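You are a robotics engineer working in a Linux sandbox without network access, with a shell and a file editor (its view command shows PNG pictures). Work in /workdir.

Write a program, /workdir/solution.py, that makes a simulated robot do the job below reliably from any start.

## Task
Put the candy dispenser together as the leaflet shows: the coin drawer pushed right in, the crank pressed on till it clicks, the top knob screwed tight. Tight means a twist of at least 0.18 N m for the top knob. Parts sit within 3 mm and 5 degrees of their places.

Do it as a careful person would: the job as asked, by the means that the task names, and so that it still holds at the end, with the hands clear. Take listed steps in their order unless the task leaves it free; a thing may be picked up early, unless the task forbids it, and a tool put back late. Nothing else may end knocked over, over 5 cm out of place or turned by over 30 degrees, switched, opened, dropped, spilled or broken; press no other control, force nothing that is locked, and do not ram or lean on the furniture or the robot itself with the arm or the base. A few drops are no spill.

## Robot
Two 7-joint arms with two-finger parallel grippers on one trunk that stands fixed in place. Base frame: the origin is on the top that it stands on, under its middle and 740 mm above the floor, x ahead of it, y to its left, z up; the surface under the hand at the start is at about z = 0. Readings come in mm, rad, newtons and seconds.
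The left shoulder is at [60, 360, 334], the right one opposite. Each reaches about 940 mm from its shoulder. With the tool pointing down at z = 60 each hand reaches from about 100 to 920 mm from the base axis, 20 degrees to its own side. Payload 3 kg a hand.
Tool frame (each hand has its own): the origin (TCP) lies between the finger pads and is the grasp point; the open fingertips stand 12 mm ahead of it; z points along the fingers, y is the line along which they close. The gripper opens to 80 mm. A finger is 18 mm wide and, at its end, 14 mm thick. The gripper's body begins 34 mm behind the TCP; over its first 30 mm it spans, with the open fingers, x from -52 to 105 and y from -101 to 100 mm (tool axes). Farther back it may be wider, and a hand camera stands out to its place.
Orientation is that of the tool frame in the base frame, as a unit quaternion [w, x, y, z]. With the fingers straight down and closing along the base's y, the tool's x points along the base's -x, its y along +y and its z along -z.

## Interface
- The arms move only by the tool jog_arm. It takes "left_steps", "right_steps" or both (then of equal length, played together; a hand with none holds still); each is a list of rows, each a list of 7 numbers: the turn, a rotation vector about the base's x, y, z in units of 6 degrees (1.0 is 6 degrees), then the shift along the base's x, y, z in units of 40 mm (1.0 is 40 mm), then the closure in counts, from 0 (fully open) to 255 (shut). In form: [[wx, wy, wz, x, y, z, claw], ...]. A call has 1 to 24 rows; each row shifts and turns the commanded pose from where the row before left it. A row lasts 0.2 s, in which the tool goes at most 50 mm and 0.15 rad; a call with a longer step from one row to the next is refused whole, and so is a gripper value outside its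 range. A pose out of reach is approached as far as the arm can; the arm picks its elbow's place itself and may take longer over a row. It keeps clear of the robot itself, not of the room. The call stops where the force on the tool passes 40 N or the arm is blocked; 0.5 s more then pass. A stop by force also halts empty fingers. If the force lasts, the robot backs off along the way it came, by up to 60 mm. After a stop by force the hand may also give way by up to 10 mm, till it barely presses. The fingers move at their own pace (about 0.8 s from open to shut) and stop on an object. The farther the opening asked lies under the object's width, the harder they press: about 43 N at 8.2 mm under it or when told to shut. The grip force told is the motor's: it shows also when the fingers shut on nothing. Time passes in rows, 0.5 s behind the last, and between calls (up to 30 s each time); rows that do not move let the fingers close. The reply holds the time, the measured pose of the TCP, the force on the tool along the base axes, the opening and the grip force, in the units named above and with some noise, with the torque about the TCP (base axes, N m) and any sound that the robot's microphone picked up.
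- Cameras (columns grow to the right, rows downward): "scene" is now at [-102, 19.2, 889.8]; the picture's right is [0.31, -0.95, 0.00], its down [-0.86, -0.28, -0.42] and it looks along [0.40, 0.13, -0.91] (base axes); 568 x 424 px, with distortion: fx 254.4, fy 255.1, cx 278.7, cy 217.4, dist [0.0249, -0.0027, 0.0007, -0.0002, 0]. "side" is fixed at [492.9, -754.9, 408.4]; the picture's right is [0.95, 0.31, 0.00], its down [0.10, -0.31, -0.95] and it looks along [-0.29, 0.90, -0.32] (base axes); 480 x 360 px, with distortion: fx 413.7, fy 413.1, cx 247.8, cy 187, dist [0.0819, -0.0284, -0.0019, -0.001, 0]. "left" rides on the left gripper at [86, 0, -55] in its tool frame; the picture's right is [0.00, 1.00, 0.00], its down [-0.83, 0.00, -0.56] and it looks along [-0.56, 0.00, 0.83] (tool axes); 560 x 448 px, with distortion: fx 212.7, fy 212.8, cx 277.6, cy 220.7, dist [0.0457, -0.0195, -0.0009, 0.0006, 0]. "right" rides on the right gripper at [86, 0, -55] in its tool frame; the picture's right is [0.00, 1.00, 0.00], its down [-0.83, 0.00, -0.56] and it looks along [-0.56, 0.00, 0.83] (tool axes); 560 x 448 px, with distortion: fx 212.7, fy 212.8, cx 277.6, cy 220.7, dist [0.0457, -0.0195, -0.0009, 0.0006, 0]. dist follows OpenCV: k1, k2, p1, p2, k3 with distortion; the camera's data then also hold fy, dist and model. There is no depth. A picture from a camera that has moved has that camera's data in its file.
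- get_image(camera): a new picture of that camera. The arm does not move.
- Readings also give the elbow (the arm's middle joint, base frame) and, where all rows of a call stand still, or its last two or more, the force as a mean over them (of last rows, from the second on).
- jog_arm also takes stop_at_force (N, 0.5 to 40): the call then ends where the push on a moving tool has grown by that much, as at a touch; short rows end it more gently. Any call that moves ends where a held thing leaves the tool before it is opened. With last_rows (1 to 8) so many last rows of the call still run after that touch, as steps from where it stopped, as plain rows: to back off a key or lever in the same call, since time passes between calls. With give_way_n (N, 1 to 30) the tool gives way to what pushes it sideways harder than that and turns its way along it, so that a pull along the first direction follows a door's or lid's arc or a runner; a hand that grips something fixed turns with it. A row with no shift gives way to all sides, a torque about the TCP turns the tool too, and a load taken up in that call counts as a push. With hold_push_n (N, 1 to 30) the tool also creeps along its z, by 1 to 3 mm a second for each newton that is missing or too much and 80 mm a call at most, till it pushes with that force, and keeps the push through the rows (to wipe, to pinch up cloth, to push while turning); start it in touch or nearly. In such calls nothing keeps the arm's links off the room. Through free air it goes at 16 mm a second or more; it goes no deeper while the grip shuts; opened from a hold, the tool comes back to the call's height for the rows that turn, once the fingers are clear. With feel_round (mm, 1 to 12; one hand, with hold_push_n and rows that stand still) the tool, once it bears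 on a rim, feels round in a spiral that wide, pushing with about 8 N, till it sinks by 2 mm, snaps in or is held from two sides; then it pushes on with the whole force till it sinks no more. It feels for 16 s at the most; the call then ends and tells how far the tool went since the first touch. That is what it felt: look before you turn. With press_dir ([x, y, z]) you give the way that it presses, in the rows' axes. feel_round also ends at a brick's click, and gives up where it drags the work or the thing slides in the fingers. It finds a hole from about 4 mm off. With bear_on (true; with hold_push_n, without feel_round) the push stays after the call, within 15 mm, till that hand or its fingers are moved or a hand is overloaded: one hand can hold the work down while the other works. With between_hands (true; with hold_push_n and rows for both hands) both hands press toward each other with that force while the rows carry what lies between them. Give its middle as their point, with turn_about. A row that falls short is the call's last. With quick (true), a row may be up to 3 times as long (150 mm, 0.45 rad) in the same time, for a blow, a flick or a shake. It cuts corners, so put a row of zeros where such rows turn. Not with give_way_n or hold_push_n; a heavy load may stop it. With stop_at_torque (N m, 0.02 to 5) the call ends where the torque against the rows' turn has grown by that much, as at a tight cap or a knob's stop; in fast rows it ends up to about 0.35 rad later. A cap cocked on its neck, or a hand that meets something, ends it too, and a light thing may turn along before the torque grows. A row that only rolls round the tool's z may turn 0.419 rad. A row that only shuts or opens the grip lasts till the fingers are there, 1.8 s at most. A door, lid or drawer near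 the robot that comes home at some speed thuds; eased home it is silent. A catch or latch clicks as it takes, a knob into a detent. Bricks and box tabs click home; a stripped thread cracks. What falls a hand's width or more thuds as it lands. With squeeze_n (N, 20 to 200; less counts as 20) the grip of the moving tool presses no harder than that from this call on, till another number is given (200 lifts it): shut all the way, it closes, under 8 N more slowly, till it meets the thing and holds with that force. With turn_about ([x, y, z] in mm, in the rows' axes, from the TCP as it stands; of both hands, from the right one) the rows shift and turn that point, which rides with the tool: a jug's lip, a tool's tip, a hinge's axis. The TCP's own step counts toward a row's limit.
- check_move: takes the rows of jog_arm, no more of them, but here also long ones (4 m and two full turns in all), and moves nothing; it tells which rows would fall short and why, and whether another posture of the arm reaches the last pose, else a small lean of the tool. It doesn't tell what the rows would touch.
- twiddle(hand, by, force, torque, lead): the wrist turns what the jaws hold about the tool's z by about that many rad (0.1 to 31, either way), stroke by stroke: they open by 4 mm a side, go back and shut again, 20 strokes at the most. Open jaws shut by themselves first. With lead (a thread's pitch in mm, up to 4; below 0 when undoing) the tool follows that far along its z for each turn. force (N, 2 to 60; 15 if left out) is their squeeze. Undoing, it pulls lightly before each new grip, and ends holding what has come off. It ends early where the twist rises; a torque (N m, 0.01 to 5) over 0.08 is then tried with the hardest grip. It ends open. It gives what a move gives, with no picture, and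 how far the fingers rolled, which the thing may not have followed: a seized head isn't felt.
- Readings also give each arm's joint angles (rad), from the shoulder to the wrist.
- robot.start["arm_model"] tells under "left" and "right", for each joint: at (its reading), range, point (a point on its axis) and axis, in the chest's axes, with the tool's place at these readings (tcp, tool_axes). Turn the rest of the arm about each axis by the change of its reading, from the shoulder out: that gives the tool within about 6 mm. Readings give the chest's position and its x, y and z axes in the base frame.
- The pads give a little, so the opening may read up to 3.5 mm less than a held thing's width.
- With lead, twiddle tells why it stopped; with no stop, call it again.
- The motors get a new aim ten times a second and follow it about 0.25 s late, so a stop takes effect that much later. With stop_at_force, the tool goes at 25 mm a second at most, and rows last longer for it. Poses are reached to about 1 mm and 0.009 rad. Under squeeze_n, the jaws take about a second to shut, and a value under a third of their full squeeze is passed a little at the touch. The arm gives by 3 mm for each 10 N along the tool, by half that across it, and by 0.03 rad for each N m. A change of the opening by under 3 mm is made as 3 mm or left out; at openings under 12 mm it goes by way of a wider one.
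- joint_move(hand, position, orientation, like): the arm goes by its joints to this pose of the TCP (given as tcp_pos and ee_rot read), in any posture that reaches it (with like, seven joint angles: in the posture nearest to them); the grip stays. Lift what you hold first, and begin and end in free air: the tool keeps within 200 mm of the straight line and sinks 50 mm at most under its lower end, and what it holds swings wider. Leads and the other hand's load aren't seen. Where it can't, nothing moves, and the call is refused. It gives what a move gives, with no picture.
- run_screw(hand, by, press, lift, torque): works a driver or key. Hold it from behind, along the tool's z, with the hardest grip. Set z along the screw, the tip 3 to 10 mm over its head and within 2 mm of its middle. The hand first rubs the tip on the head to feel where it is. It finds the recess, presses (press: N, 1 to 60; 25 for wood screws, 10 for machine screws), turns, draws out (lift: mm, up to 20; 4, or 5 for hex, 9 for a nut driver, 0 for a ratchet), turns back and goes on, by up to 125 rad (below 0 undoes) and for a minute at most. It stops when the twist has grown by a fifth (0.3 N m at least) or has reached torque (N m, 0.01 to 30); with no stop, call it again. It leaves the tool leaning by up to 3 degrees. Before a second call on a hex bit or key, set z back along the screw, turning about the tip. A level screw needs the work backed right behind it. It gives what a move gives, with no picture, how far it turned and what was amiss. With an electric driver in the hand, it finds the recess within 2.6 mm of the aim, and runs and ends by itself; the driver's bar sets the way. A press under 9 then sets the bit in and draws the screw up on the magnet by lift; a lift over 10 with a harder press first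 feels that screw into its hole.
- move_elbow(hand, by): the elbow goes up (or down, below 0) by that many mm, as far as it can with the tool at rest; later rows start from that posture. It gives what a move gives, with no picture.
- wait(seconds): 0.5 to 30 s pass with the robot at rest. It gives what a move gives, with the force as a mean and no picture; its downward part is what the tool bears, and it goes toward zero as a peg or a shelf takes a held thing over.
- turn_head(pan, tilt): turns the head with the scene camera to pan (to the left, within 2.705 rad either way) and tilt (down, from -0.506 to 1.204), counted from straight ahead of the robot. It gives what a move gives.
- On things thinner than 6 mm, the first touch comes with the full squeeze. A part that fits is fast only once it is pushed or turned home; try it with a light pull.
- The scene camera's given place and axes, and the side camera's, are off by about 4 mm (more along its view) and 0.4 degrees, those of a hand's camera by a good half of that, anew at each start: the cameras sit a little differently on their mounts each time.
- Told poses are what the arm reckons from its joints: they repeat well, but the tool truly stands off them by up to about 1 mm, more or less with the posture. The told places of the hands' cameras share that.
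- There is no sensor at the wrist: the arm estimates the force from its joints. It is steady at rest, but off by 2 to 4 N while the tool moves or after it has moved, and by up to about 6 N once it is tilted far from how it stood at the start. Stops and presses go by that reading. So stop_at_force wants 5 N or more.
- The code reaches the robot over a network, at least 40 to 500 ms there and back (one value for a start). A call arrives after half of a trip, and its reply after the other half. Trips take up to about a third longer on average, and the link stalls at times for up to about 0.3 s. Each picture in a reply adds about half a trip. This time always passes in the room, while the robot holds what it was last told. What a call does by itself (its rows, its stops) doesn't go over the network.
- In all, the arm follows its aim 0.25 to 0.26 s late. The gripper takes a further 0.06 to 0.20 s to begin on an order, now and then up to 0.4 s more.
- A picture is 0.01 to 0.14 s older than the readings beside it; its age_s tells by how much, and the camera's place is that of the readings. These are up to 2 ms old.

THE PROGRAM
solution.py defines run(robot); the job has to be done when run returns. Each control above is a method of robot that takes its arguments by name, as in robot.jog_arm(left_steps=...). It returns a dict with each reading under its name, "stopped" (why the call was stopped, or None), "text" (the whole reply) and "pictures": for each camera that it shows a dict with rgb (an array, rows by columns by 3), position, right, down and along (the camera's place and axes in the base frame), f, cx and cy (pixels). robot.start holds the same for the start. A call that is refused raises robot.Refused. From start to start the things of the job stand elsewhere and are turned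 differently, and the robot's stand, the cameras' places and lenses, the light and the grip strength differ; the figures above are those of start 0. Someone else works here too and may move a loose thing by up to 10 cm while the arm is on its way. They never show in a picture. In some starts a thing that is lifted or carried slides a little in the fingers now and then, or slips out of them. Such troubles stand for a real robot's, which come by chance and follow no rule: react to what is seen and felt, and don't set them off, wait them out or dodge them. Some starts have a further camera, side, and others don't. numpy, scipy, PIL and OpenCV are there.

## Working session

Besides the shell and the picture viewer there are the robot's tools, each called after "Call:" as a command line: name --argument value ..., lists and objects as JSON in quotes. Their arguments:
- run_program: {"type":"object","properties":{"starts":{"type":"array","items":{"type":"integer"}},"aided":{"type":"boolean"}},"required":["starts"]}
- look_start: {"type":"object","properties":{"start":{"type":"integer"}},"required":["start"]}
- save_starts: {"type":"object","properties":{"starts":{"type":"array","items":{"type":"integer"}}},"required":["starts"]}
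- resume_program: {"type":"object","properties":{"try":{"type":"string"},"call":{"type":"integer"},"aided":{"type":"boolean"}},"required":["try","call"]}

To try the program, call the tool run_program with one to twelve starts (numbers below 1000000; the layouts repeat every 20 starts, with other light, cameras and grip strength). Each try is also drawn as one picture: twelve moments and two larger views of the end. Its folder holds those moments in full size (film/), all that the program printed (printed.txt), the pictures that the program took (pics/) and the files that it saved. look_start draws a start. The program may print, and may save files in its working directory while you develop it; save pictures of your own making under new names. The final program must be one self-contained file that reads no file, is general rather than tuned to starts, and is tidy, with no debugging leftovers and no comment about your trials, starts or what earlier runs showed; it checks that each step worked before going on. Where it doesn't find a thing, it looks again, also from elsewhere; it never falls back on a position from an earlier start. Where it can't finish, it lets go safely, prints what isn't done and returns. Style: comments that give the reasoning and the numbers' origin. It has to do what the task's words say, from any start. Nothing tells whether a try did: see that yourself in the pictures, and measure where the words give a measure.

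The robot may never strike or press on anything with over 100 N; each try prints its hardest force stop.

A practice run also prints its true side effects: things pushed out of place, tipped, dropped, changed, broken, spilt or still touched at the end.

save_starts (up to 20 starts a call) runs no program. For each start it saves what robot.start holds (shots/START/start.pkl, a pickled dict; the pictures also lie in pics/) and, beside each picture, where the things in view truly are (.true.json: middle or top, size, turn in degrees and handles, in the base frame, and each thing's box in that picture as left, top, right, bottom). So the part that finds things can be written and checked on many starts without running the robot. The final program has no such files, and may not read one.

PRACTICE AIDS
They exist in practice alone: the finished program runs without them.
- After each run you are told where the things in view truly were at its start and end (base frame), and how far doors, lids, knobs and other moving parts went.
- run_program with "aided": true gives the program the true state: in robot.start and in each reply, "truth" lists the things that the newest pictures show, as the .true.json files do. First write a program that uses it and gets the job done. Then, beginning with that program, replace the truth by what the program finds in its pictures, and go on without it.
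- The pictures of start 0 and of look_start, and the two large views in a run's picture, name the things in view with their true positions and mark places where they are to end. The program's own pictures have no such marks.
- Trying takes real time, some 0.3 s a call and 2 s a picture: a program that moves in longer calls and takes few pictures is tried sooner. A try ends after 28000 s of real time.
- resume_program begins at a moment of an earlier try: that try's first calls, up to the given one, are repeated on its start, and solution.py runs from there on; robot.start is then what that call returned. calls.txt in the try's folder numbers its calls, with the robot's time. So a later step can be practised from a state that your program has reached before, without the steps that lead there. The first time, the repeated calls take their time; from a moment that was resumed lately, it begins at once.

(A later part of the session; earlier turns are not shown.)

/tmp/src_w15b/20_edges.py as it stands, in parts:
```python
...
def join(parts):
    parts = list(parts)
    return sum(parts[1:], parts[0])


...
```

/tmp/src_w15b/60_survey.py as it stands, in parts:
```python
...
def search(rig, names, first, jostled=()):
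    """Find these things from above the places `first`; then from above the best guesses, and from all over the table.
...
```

```bash
cd /workdir && cat > /tmp/a.py <<'E'
import glob,re
for f in sorted(glob.glob('/workdir/runs/0[3-6]*/log.txt')):
    L=open(f).read().split('\n'); step=None; out=[]
    for l in L:
        if 'STEP' in l: step=l.split('STEP ')[1]
        if step in('putting on the globe gasket',) and re.search(r' (down|felt round|seat guard|in hand)',l):
            if ' down' in l or 'felt' in l: out.append('G '+re.sub(r'.*v\d+ ','',l).replace('true-est','').replace('(old)','o'))
        if step=='putting on the globe':
            if re.search(r' (down|felt round) ',l): out.append(re.sub(r'.*v\d+ ','',l).replace('true-est','').replace('(old)','o'))
            if 'seated' in l: out.append(re.sub(r'.*v\d+ seated globe','',l).replace('true-est','').replace('(old)','o'))
    if out: print(f.split('/')[-2][:3]+f.split('start')[1][:3],re.sub(r' +',' ',' ; '.join(out))[:230])
E
python3 /tmp/a.py | tail -62
```

```text
043142 G down 0.00 | [ 0.9 -0.5 0.3] ; down 0.00 | [-0.5 -0.3 0.5] ; [-0.1 -0.4 -0.7] [-0.1 0.2 0. ] 0.45 387 | [-0.6 0.4 0. ]
043143 G down 0.00 | [ 0.3 -0.6 0.2] ; down 0.00 | [-0.1 0.1 0.2] ; [-0.5 -0.3 -0.9] [-0.4 0.3 0. ] 0.51 388 | [-0.2 0.3 0. ]
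043144 G down 0.00 | [-0.5 -0.2 0.3] ; down 0.00 | [-0.3 -0.2 0.3] ; [ 0.7 0.1 -0.5] [-0.2 -1.4 0. ] 0.43 392 | [-1.3 0.9 0. ]
043146 G down 0.00 | [0.3 0.4 0.1] ; down 0.00 | [1. 0. 0.7] ; [ 0.3 1.1 -1.5] [ 1.7 -0.2 -0. ] 0.33 392 | [ 0.5 -0.4 0. ]
043147 G down 0.00 | [ 0.4 0.5 -0.1] ; down 0.00 | [ 0. -0.1 -0.2] ; [ 0.2 0.7 -0.7] [0.6 0.1 0. ] 0.44 392 | [ 0.6 -0. 0. ]
043148 G down 0.00 | [ 0.4 -0.5 1.1] ; down 0.00 | [0.4 0.3 0.4] ; [-0.8 -0.3 -0.7] [0.3 1.3 0. ] 0.46 392 | [-0.2 0.4 0. ]
043149 G down 0.00 | [0.3 0.1 1. ] ; down 0.00 | [ 0.5 -0.3 0.9] ; [ 0. -1.1 -0.9] [-0.8 -1. 0. ] 0.49 392 | [-0.2 -0.7 0. ]
047150 G down 0.00 | [0. 0.4 0.5] ; down 0.00 | [0.4 0.1 0.7] ; [-0.3 0.3 -0.6] [ 0.9 -0.2 0. ] 0.41 392 | [-0.3 0.8 0. ]
047151 G down 3.85 | [ 0.9 1.3 -1. ] ; G down 0.00 | [0.6 0.1 0.5] ; down 0.00 | [0.5 0.3 0.2] ; [-0.5 -0.2 -0.1] [0.7 0.3 0. ] 0.44 392 | [-0.1 0.3 0. ]
047153 G down 0.00 | [ 0.2 -0.6 0.3] ; down 0.00 | [0.4 0.5 0.7] ; [-0.1 0.1 -0.6] [0.7 1.1 0. ] 0.43 392 | [-0.7 -0.4 0. ]
047154 G down 0.00 | [ 0.8 -1.2 -0.2] ; down 0.00 | [-0.2 0.1 0.5] ; [-0.4 0.5 -0.8] [0.1 0. 0. ] 0.48 389 | [0.3 0.7 0. ]
047155 G down 1.86 | [ 0.5 0.8 -0. ] ; down 7.52 | [ 1.2 -0.9 0.5] ; down 6.60 | [ 0.9 -0.2 0.4] ; down 8.51 | [ 1.2 -0.4 -1.5] ; [-0.8 -1.5 -3.6] [-1.1 0.5 0. ] 0.33 392 | [ 0.8 -0.1 0. ]
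047156 G down 0.00 | [ 1.3 -0.1 0.2] ; down 5.08 | [ 0.6 -0.6 -0. ] ; down 5.33 | [ 1.4 -1. -0.3] ; down 0.00 | [ 0.8 -0.7 0.3] ; [-0.3 -0. -0.4] [ 0.3 0.1 -0. ] 0.40 384 | [ 0.8 -1.4 0. ]
047157 G down 0.00 | [-0. -0.2 0.6] ; down 2.65 | [-0.5 -0.1 0.4] ; [-1.3 0.6 1.1] [ 2.2 1. -0. ] 0.36 392 | [-1.1 0.9 1. ]
055158 G down 0.00 | [ 0.1 -0. 0.2] ; down 0.00 | [ 0.1 -0.6 0.4] ; [2.4 0. 0.3] [ 0.7 -1.6 0. ] 0.43 383 | [ 2.4 -0.5 1. ]
055159 G down 0.00 | [ 1.1 -0.7 1.1] ; down 0.00 | [1.7 1.7 0. ] ; [-0.9 0.4 -0.2] [1.5 1.4 0. ] 0.43 392 | [ 1.6 -0.1 0. ]
055160 G down 0.00 | [-0.7 0.2 0.3]
055161 G down 0.00 | [0.3 0.1 0.1] ; down 0.00 | [ 0.2 -0.4 -0.2] ; [ 0.1 0.4 -0.5] [-0.4 0.1 -0. ] 0.40 392 | [0.1 0.3 0. ]
055162 G down 0.00 | [-0.3 -0. 0.4]
055163 G down 0.00 | [ 0.2 -0.5 0.4] ; down 0.00 | [-0.6 0.2 0.7] ; [ 0.3 0.5 -0.7] [-0.3 0.4 0. ] 0.48 392 | [0.1 0.1 0. ]
055164 G down 0.00 | [0.6 0.1 0.1] ; felt round 0.78 | [-1.6 -0.2 0.2] ; down 0.78 | [-1.6 -0.2 0.2] ; [ 1.2 0.7 -0.6] [-0. -0.9 0. ] 0.48 392 | [1. 0.9 0. ]
055165 G down 0.00 | [-0.4 -0.3 0.5] ; down 0.00 | [ 0. -0.2 0.3] ; [ 0.8 1.3 -0.5] [-0.2 -0. -0. ] 0.45 385 | [-0. 1.4 0. ]
055166 G down 0.00 | [ 0.1 -0.4 0.7] ; down 0.00 | [ 0.4 -1.1 0.4] ; [ 0. -0.6 -0.8] [ 1.1 -0.4 -0. ] 0.40 392 | [-0.6 -1.1 0. ]
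055167 G down 0.00 | [ 0.3 -0.6 0.2] ; down 0.00 | [ 0.1 -0.6 0.8] ; [ 3.4 -1.3 -1.1] [-1. -1.7 0. ] 0.28 392 | [ 0.3 -0.6 0. ]
067154 G down 0.00 | [ 0. -0.3 0.7] ; down 0.00 | [-0. 0.2 1.1] ; [ 0.2 1.5 -0.6] [ 0.4 -0.2 0. ] 0.50 392 | [-0.6 1.3 0. ]
068156 G down 0.00 | [-0.2 -0.6 -0.4] ; down 0.00 | [ 0.5 -0.5 -0.2] ; [-2. -0.2 -0.3] [-0.3 0.9 0. ] 0.41 387 | [ 1.3 -0. 0. ]
```

```bash
cd /workdir && cat src/87_stack.py && cat src/90_run.py
```

```text
# ---------------------------------------------------------------------------
# The parts that go over the rod
# ---------------------------------------------------------------------------

THREAD_START = 264.5   # the knob's height when it is set on; tight, it is 5.5 turns lower


def sight_rod(rig, arm, plan):
    """Look at the base and the held part from both lookouts. Gives the base's frame, moved under the rod's end."""
    views = []
    for lookout in plan.way[1:3]:
        arm.follow(lookout, pace=BRISK, rest=2)
        views.append(arm.look())
    clear = [arm.past_load(view) for view in views]
    base = measure_base(rig, clear)
    bottom = 260.0 if "dome" in rig.built else 232.0
    rod = fit(clear, lambda eye, up: rod_edges(eye, up, bottom), base, [1.5, 1.5, 0.0, 0.0, 0.0, 0.0],
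              (4, 2.5, 1.5, 1.5))
    log("rod", (rod.frame - base)[:3, 3], rod.support, rod.count)  #DBG
    check_grip(arm, views[-1])
    return rod.frame if rod.support > 0.3 else base


def sight_seat(rig, view, base):
    """The base's frame, moved to the middle of the guard and then of the gasket, which show best from close by."""
    for name in ("guard", "gasket"):
        if name in rig.built:
            seat = base @ PARTS[name].seat
            found = fit([view], PARTS[name].edges, seat, [2.0, 2.0, 0.3, 0.0, 0.0, 0.2 * (name == "guard")])
            log("seat", name, (found.frame - seat)[:3, 3], found.support, at=(name, found.frame))  #DBG
            if found.support > 0.3:
                base = shifted(base, (found.frame - seat)[:3, 3] * [1.0, 1.0, 0.0])
    return base


def turn_back(arm, seat):
    """A hub rolls between the pads on its way down the rod. Turn the part's holes back to where they belong."""
    for _ in range(3):
        error = wrap(bearing(seat[:3, 0]) - bearing((arm.tool @ measure_held(arm, arm.look()))[:3, 0]), 120 * DEG)
        log("rolled", error / DEG)  #DBG
        if abs(error) < 1.5 * DEG:
            return
        arm.jog(arm.rows(pose(), pose(rotation=spin(np.clip(error, -0.2, 0.2))), SLOW) + [arm.row()] * 2)


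def stack(rig, arm):
    """Bring the part down over the rod, and let it go."""
    name = arm.holds
    plan = rig.begin(seat_plans(rig, name, rig.places["base"], arm.held, arm.gap, [arm]))
    base = sight_rod(rig, arm, plan)
    seat = PARTS[name].seat @ plan.twin
    last = THREAD_START if name == "knob" else seat[2, 3] + LET_GO[name]

    def tool_at(height):
        return shifted(base @ seat, (height - seat[2, 3]) * UP) @ inverse(arm.held)

    arm.follow(tool_at(ROD_TOP + 20.0), pace=BRISK)
    if name in THREADED:
        arm.settle(tool_at(ROD_TOP + 4.0))
        height = ROD_TOP - 10.0 + arm.creep(tool_at(ROD_TOP - 10.0), pace=1.0)
        log("threading", height, at=(name, arm.tool @ arm.held))  #DBG
        # The knob stops on the thread 3.5 mm down; after a touch, heights read 1 to 2.7 mm too high.
        if height > (ROD_TOP if name == "knob" else ROD_TOP - 4.0):
            raise Trouble("its bore missed the rod")
        short = 0.0 if name == "knob" else arm.creep(tool_at(last), force=8.0, pace=2.0 if name == "dome" else 4.0)
    else:
        arm.follow(tool_at(last + 20.0), pace=1.5 * SLOW, rest=2)
        view = arm.look()
        if name != "ring":
            base = sight_seat(rig, arm.past_load(view) if name == "gasket" else view, base)
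        check_grip(arm, view)
        arm.settle(tool_at(last + 10.0))
        short = arm.creep(tool_at(last))
        if name == "globe" and short > 2.0:   # its foot has met the gasket, in which it has 1.4 mm of play
            arm.jog([arm.row()] * 8, hold_push_n=8.0, feel_round=3.0, press_dir=(-UP).tolist())
            arm.relax(-UP)
            short = (arm.tool - tool_at(last))[2, 3]
            log("felt round", short, at=(name, arm.tool @ arm.held))  #DBG
    log("down", short, at=(name, arm.tool @ arm.held))  #DBG
    if name in ("wheel", "guard"):   # these two slide the rest of the way by themselves
        turn_back(arm, base @ seat)
    elif short > 3.0:
        raise Trouble("it stopped short of its seat")
    let_go = arm.tool
    arm.release()
    rig.missing[name] = base[:3, 3]
    arm.follow(shifted(let_go, 65.0 * UP), pace=BRISK, rest=2, gently=16.0)
    if not sits(rig, name, arm.look()):
        if name not in ("wheel", "guard") and come_down(arm, let_go) < 3.0 and arm.seize(name, arm.width):
            del rig.missing[name]
        raise Trouble("it does not sit on its seat")
    rig.built.append(name)
    del rig.missing[name]
    arm.back_off()


def red_share(view, frame, points, z):
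    """How much of these points, at that height in the frame, shows red; all of it if none shows."""
    points = carry(frame, np.column_stack([points, np.full(len(points), z)]))
    pixels = view.pixels(points[~view.hidden(points)])
    log("red", view.sample(pixels[None], colour_kinds(view)["red"]).mean())  #DBG
    return view.sample(pixels[None], colour_kinds(view)["red"]).mean() if len(pixels) else 1.0


def sits(rig, name, view, tight=False):
    """Whether the part shows on its seat.

    The fit is good to 3 mm; where the part is absent, its support stays under 0.17.
    """
    seat = rig.places["base"] @ (pose(THREAD_START * UP) if name == "knob" and not tight else PARTS[name].seat)
    # The gasket's edges look like those of its empty groove and the knob's like the dome's hub, but those are red.
    if name == "gasket":
        return red_share(view, seat, hoops(44.5), 9.4) < 0.2
    if name == "knob" and red_share(view, seat, hoops(3, 6, 9), 23.0) > 0.4:
        return False
    found = fit([view], PARTS[name].raised_edges, seat, [1.5, 1.5, 3.0, 0.03, 0.03, 0.2 * (name in ("wheel", "guard"))])
    change = inverse(seat) @ found.frame
    log("seated", name, change[:3, 3], turn_vector(change[:3, :3]) / DEG, found.support, found.count, at=(name, seat))  #DBG
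    return found.support > 0.2 and np.abs(change[:3, 3]).max() < 4.5 and tilt_of(change) < 5 * DEG


def twist(rig, arm, by, torque):
    """Turn the knob down by so many rad; tells whether that torque was reached first."""
    rig.call("twiddle", hand=arm.name, by=by, force=40.0, torque=torque, lead=1.0)
    log("twiddle", torque, rig.reply["fingers rolled"], rig.reply["stopped"], arm.tool[:3, 3], at=("knob", rig.places["base"] @ PARTS["knob"].seat))  #DBG
    if "hold nothing" in (rig.reply["stopped"] or ""):
        rig.built.remove("knob")
        rig.missing["knob"] = rig.places["base"][:3, 3]
        raise Trouble("the knob is not on the rod")
    return "rose to the torque" in (rig.reply["stopped"] or "")


def tighten_knob(rig):
    """Screw the knob down, and twist it well past the torque that is asked for."""
    put_on(rig, "knob")
    grip = seating_grips("knob", None)[0]
    plan = rig.begin(seat_plans(rig, "knob", rig.places["base"], inverse(grip.tool), grip.width))
    arm = plan.arm
    arm.set_gap(grip.width + 18.0)
    arm.follow(plan.way[0], rest=2)
    base = measure_base(rig, [arm.look()])
    # Halfway down the thread, the pads have its head between them however far it has been turned.
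    if come_down(arm, base @ shifted(PARTS["knob"].seat, 2.7 * UP) @ plan.twin @ grip.tool) > 3.0:
        raise Trouble("a finger met something on the way down")
    # It takes about 38 rad. The hand follows the thread, so after 48 it is set to the knob's height again.
    # A weak grip slips short of 0.32 N m; it is then enough that 0.21 is met again at once.
    tight = (any(twist(rig, arm, 12.0, 0.21) for _ in range(4))
             and (twist(rig, arm, 1.0, 0.32) or twist(rig, arm, 1.0, 0.21)))
    arm.grip(grip.width + 18.0)
    arm.follow(shifted(arm.tool, 50.0 * UP), pace=BRISK, rest=2, gently=16.0)
    arm.way_back = []
    if not (tight and sits(rig, "knob", arm.look(), tight=True)):
        raise Trouble("the knob is not down and tight")
    arm.back_off()
    rig.park(arm)


# ---------------------------------------------------------------------------
# The job
# ---------------------------------------------------------------------------

TRIES = 12   # for each step


def put_on(rig, name):
    if name not in rig.built:
        arm = next((arm for arm in rig.arms if arm.holds == name), None) or pick_up(rig, name)
        {"drawer": insert_drawer, "crank": press_crank}.get(name, stack)(rig, arm)


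def recover(rig):
    """After a setback: get the hands clear, and find what may have moved."""
    for arm in rig.arms:
        if not arm.holds and arm.claw == 255.0:
            arm.release()
    clear_out(rig)
    for arm in rig.arms:
        # A part gets a second chance in the same grip; then it is taken anew.
        if arm.holds and (rig.setbacks % 2 == 0 or "base" in rig.missing):
            put_back(rig, arm)
    for name in sorted(rig.missing):
        # What was lost over the rod may have slid down onto its seat.
        over_rod = name in LET_GO and math.dist(rig.missing[name][:2], rig.places["base"][:2, 3]) < 60.0
        view = view_from(rig, rig.places["base"][:2, 3]) if over_rod and name not in rig.places else None
        if view and sits(rig, name, view):
            rig.built.append(name)
            del rig.missing[name]
        else:
            find_again(rig, name)
    for _ in range(6):   # a part on its top takes several grips to right, and the globe tends to roll back
        for name in [name for name in rig.places if is_askew(name, rig.places[name])][:1]:
            move_part(rig, name, rig.places["base"])
            for laid in sorted(rig.missing):
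                find_again(rig, laid)


def give_up(rig):
    """Leave the hands empty and clear, as far as that can still be done."""
    for rig.setbacks in range(TRIES):
        try:
            clear_out(rig)
            for arm in rig.arms:
                if arm.holds:
                    put_back(rig, arm)
            return
        except (Trouble, rig.robot.Refused):
            continue


def persist(rig, step):
    """Do a step, if need be in several tries."""
    rig.ruled_out = []
    for arm in rig.arms:
        arm.barred = []
    for rig.setbacks in range(TRIES):
        try:
            if rig.setbacks:
                recover(rig)
            return step(rig)
        except (Trouble, rig.robot.Refused) as trouble:
            log("SETBACK", trouble, dump=1)  #DBG
            reason = trouble
    raise Trouble(reason)


def run(robot):
    rig = Rig(robot)
    steps = [("looking over the table", survey), ("placing the base", place_base)]
    for name, part in PARTS.items():
        steps.append((f"putting on the {part.title}", lambda rig, name=name: put_on(rig, name)))
        if name == "drawer":
            steps.append(("pushing the drawer home", push_drawer))
    steps.append(("tightening the knob", tighten_knob))
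    try:
        while steps:
            log("STEP", steps[0][0])  #DBG
            persist(rig, steps[0][1])
            del steps[0]
        print("The candy dispenser is put together.")
    except Trouble as trouble:
        print(f"Not done: {', '.join(title for title, _ in steps)}. It failed because {trouble}.")
        give_up(rig)
    log("END")  #DBG
```

```bash
cd /workdir; wc src/*; ls runs | tail -15
```

```text
   102    374   2908 src/10_basics.py
   370   2556  18990 src/20_edges.py
   237   1485  11531 src/25_shapes.py
   225   1567  12677 src/27_finding.py
   162   1290   9368 src/30_arms.py
   396   2272  19985 src/40_motion.py
   109    698   5897 src/50_rig.py
   279   2015  15288 src/60_survey.py
   185   1555  10207 src/70_grips.py
   160   1189   8936 src/75_plans.py
   106    708   5681 src/77_station.py
   181   1092   8738 src/80_steps.py
   138    750   6701 src/85_front.py
   157   1006   7913 src/87_stack.py
    88    362   3250 src/90_run.py
  2895  18919 148070 total
064_start154
065_start154
066_start154
067_start154
068_start156
069_start178
069_start179
069_start180
069_start181
069_start182
069_start183
069_start184
069_start185
069_start186
069_start187
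```

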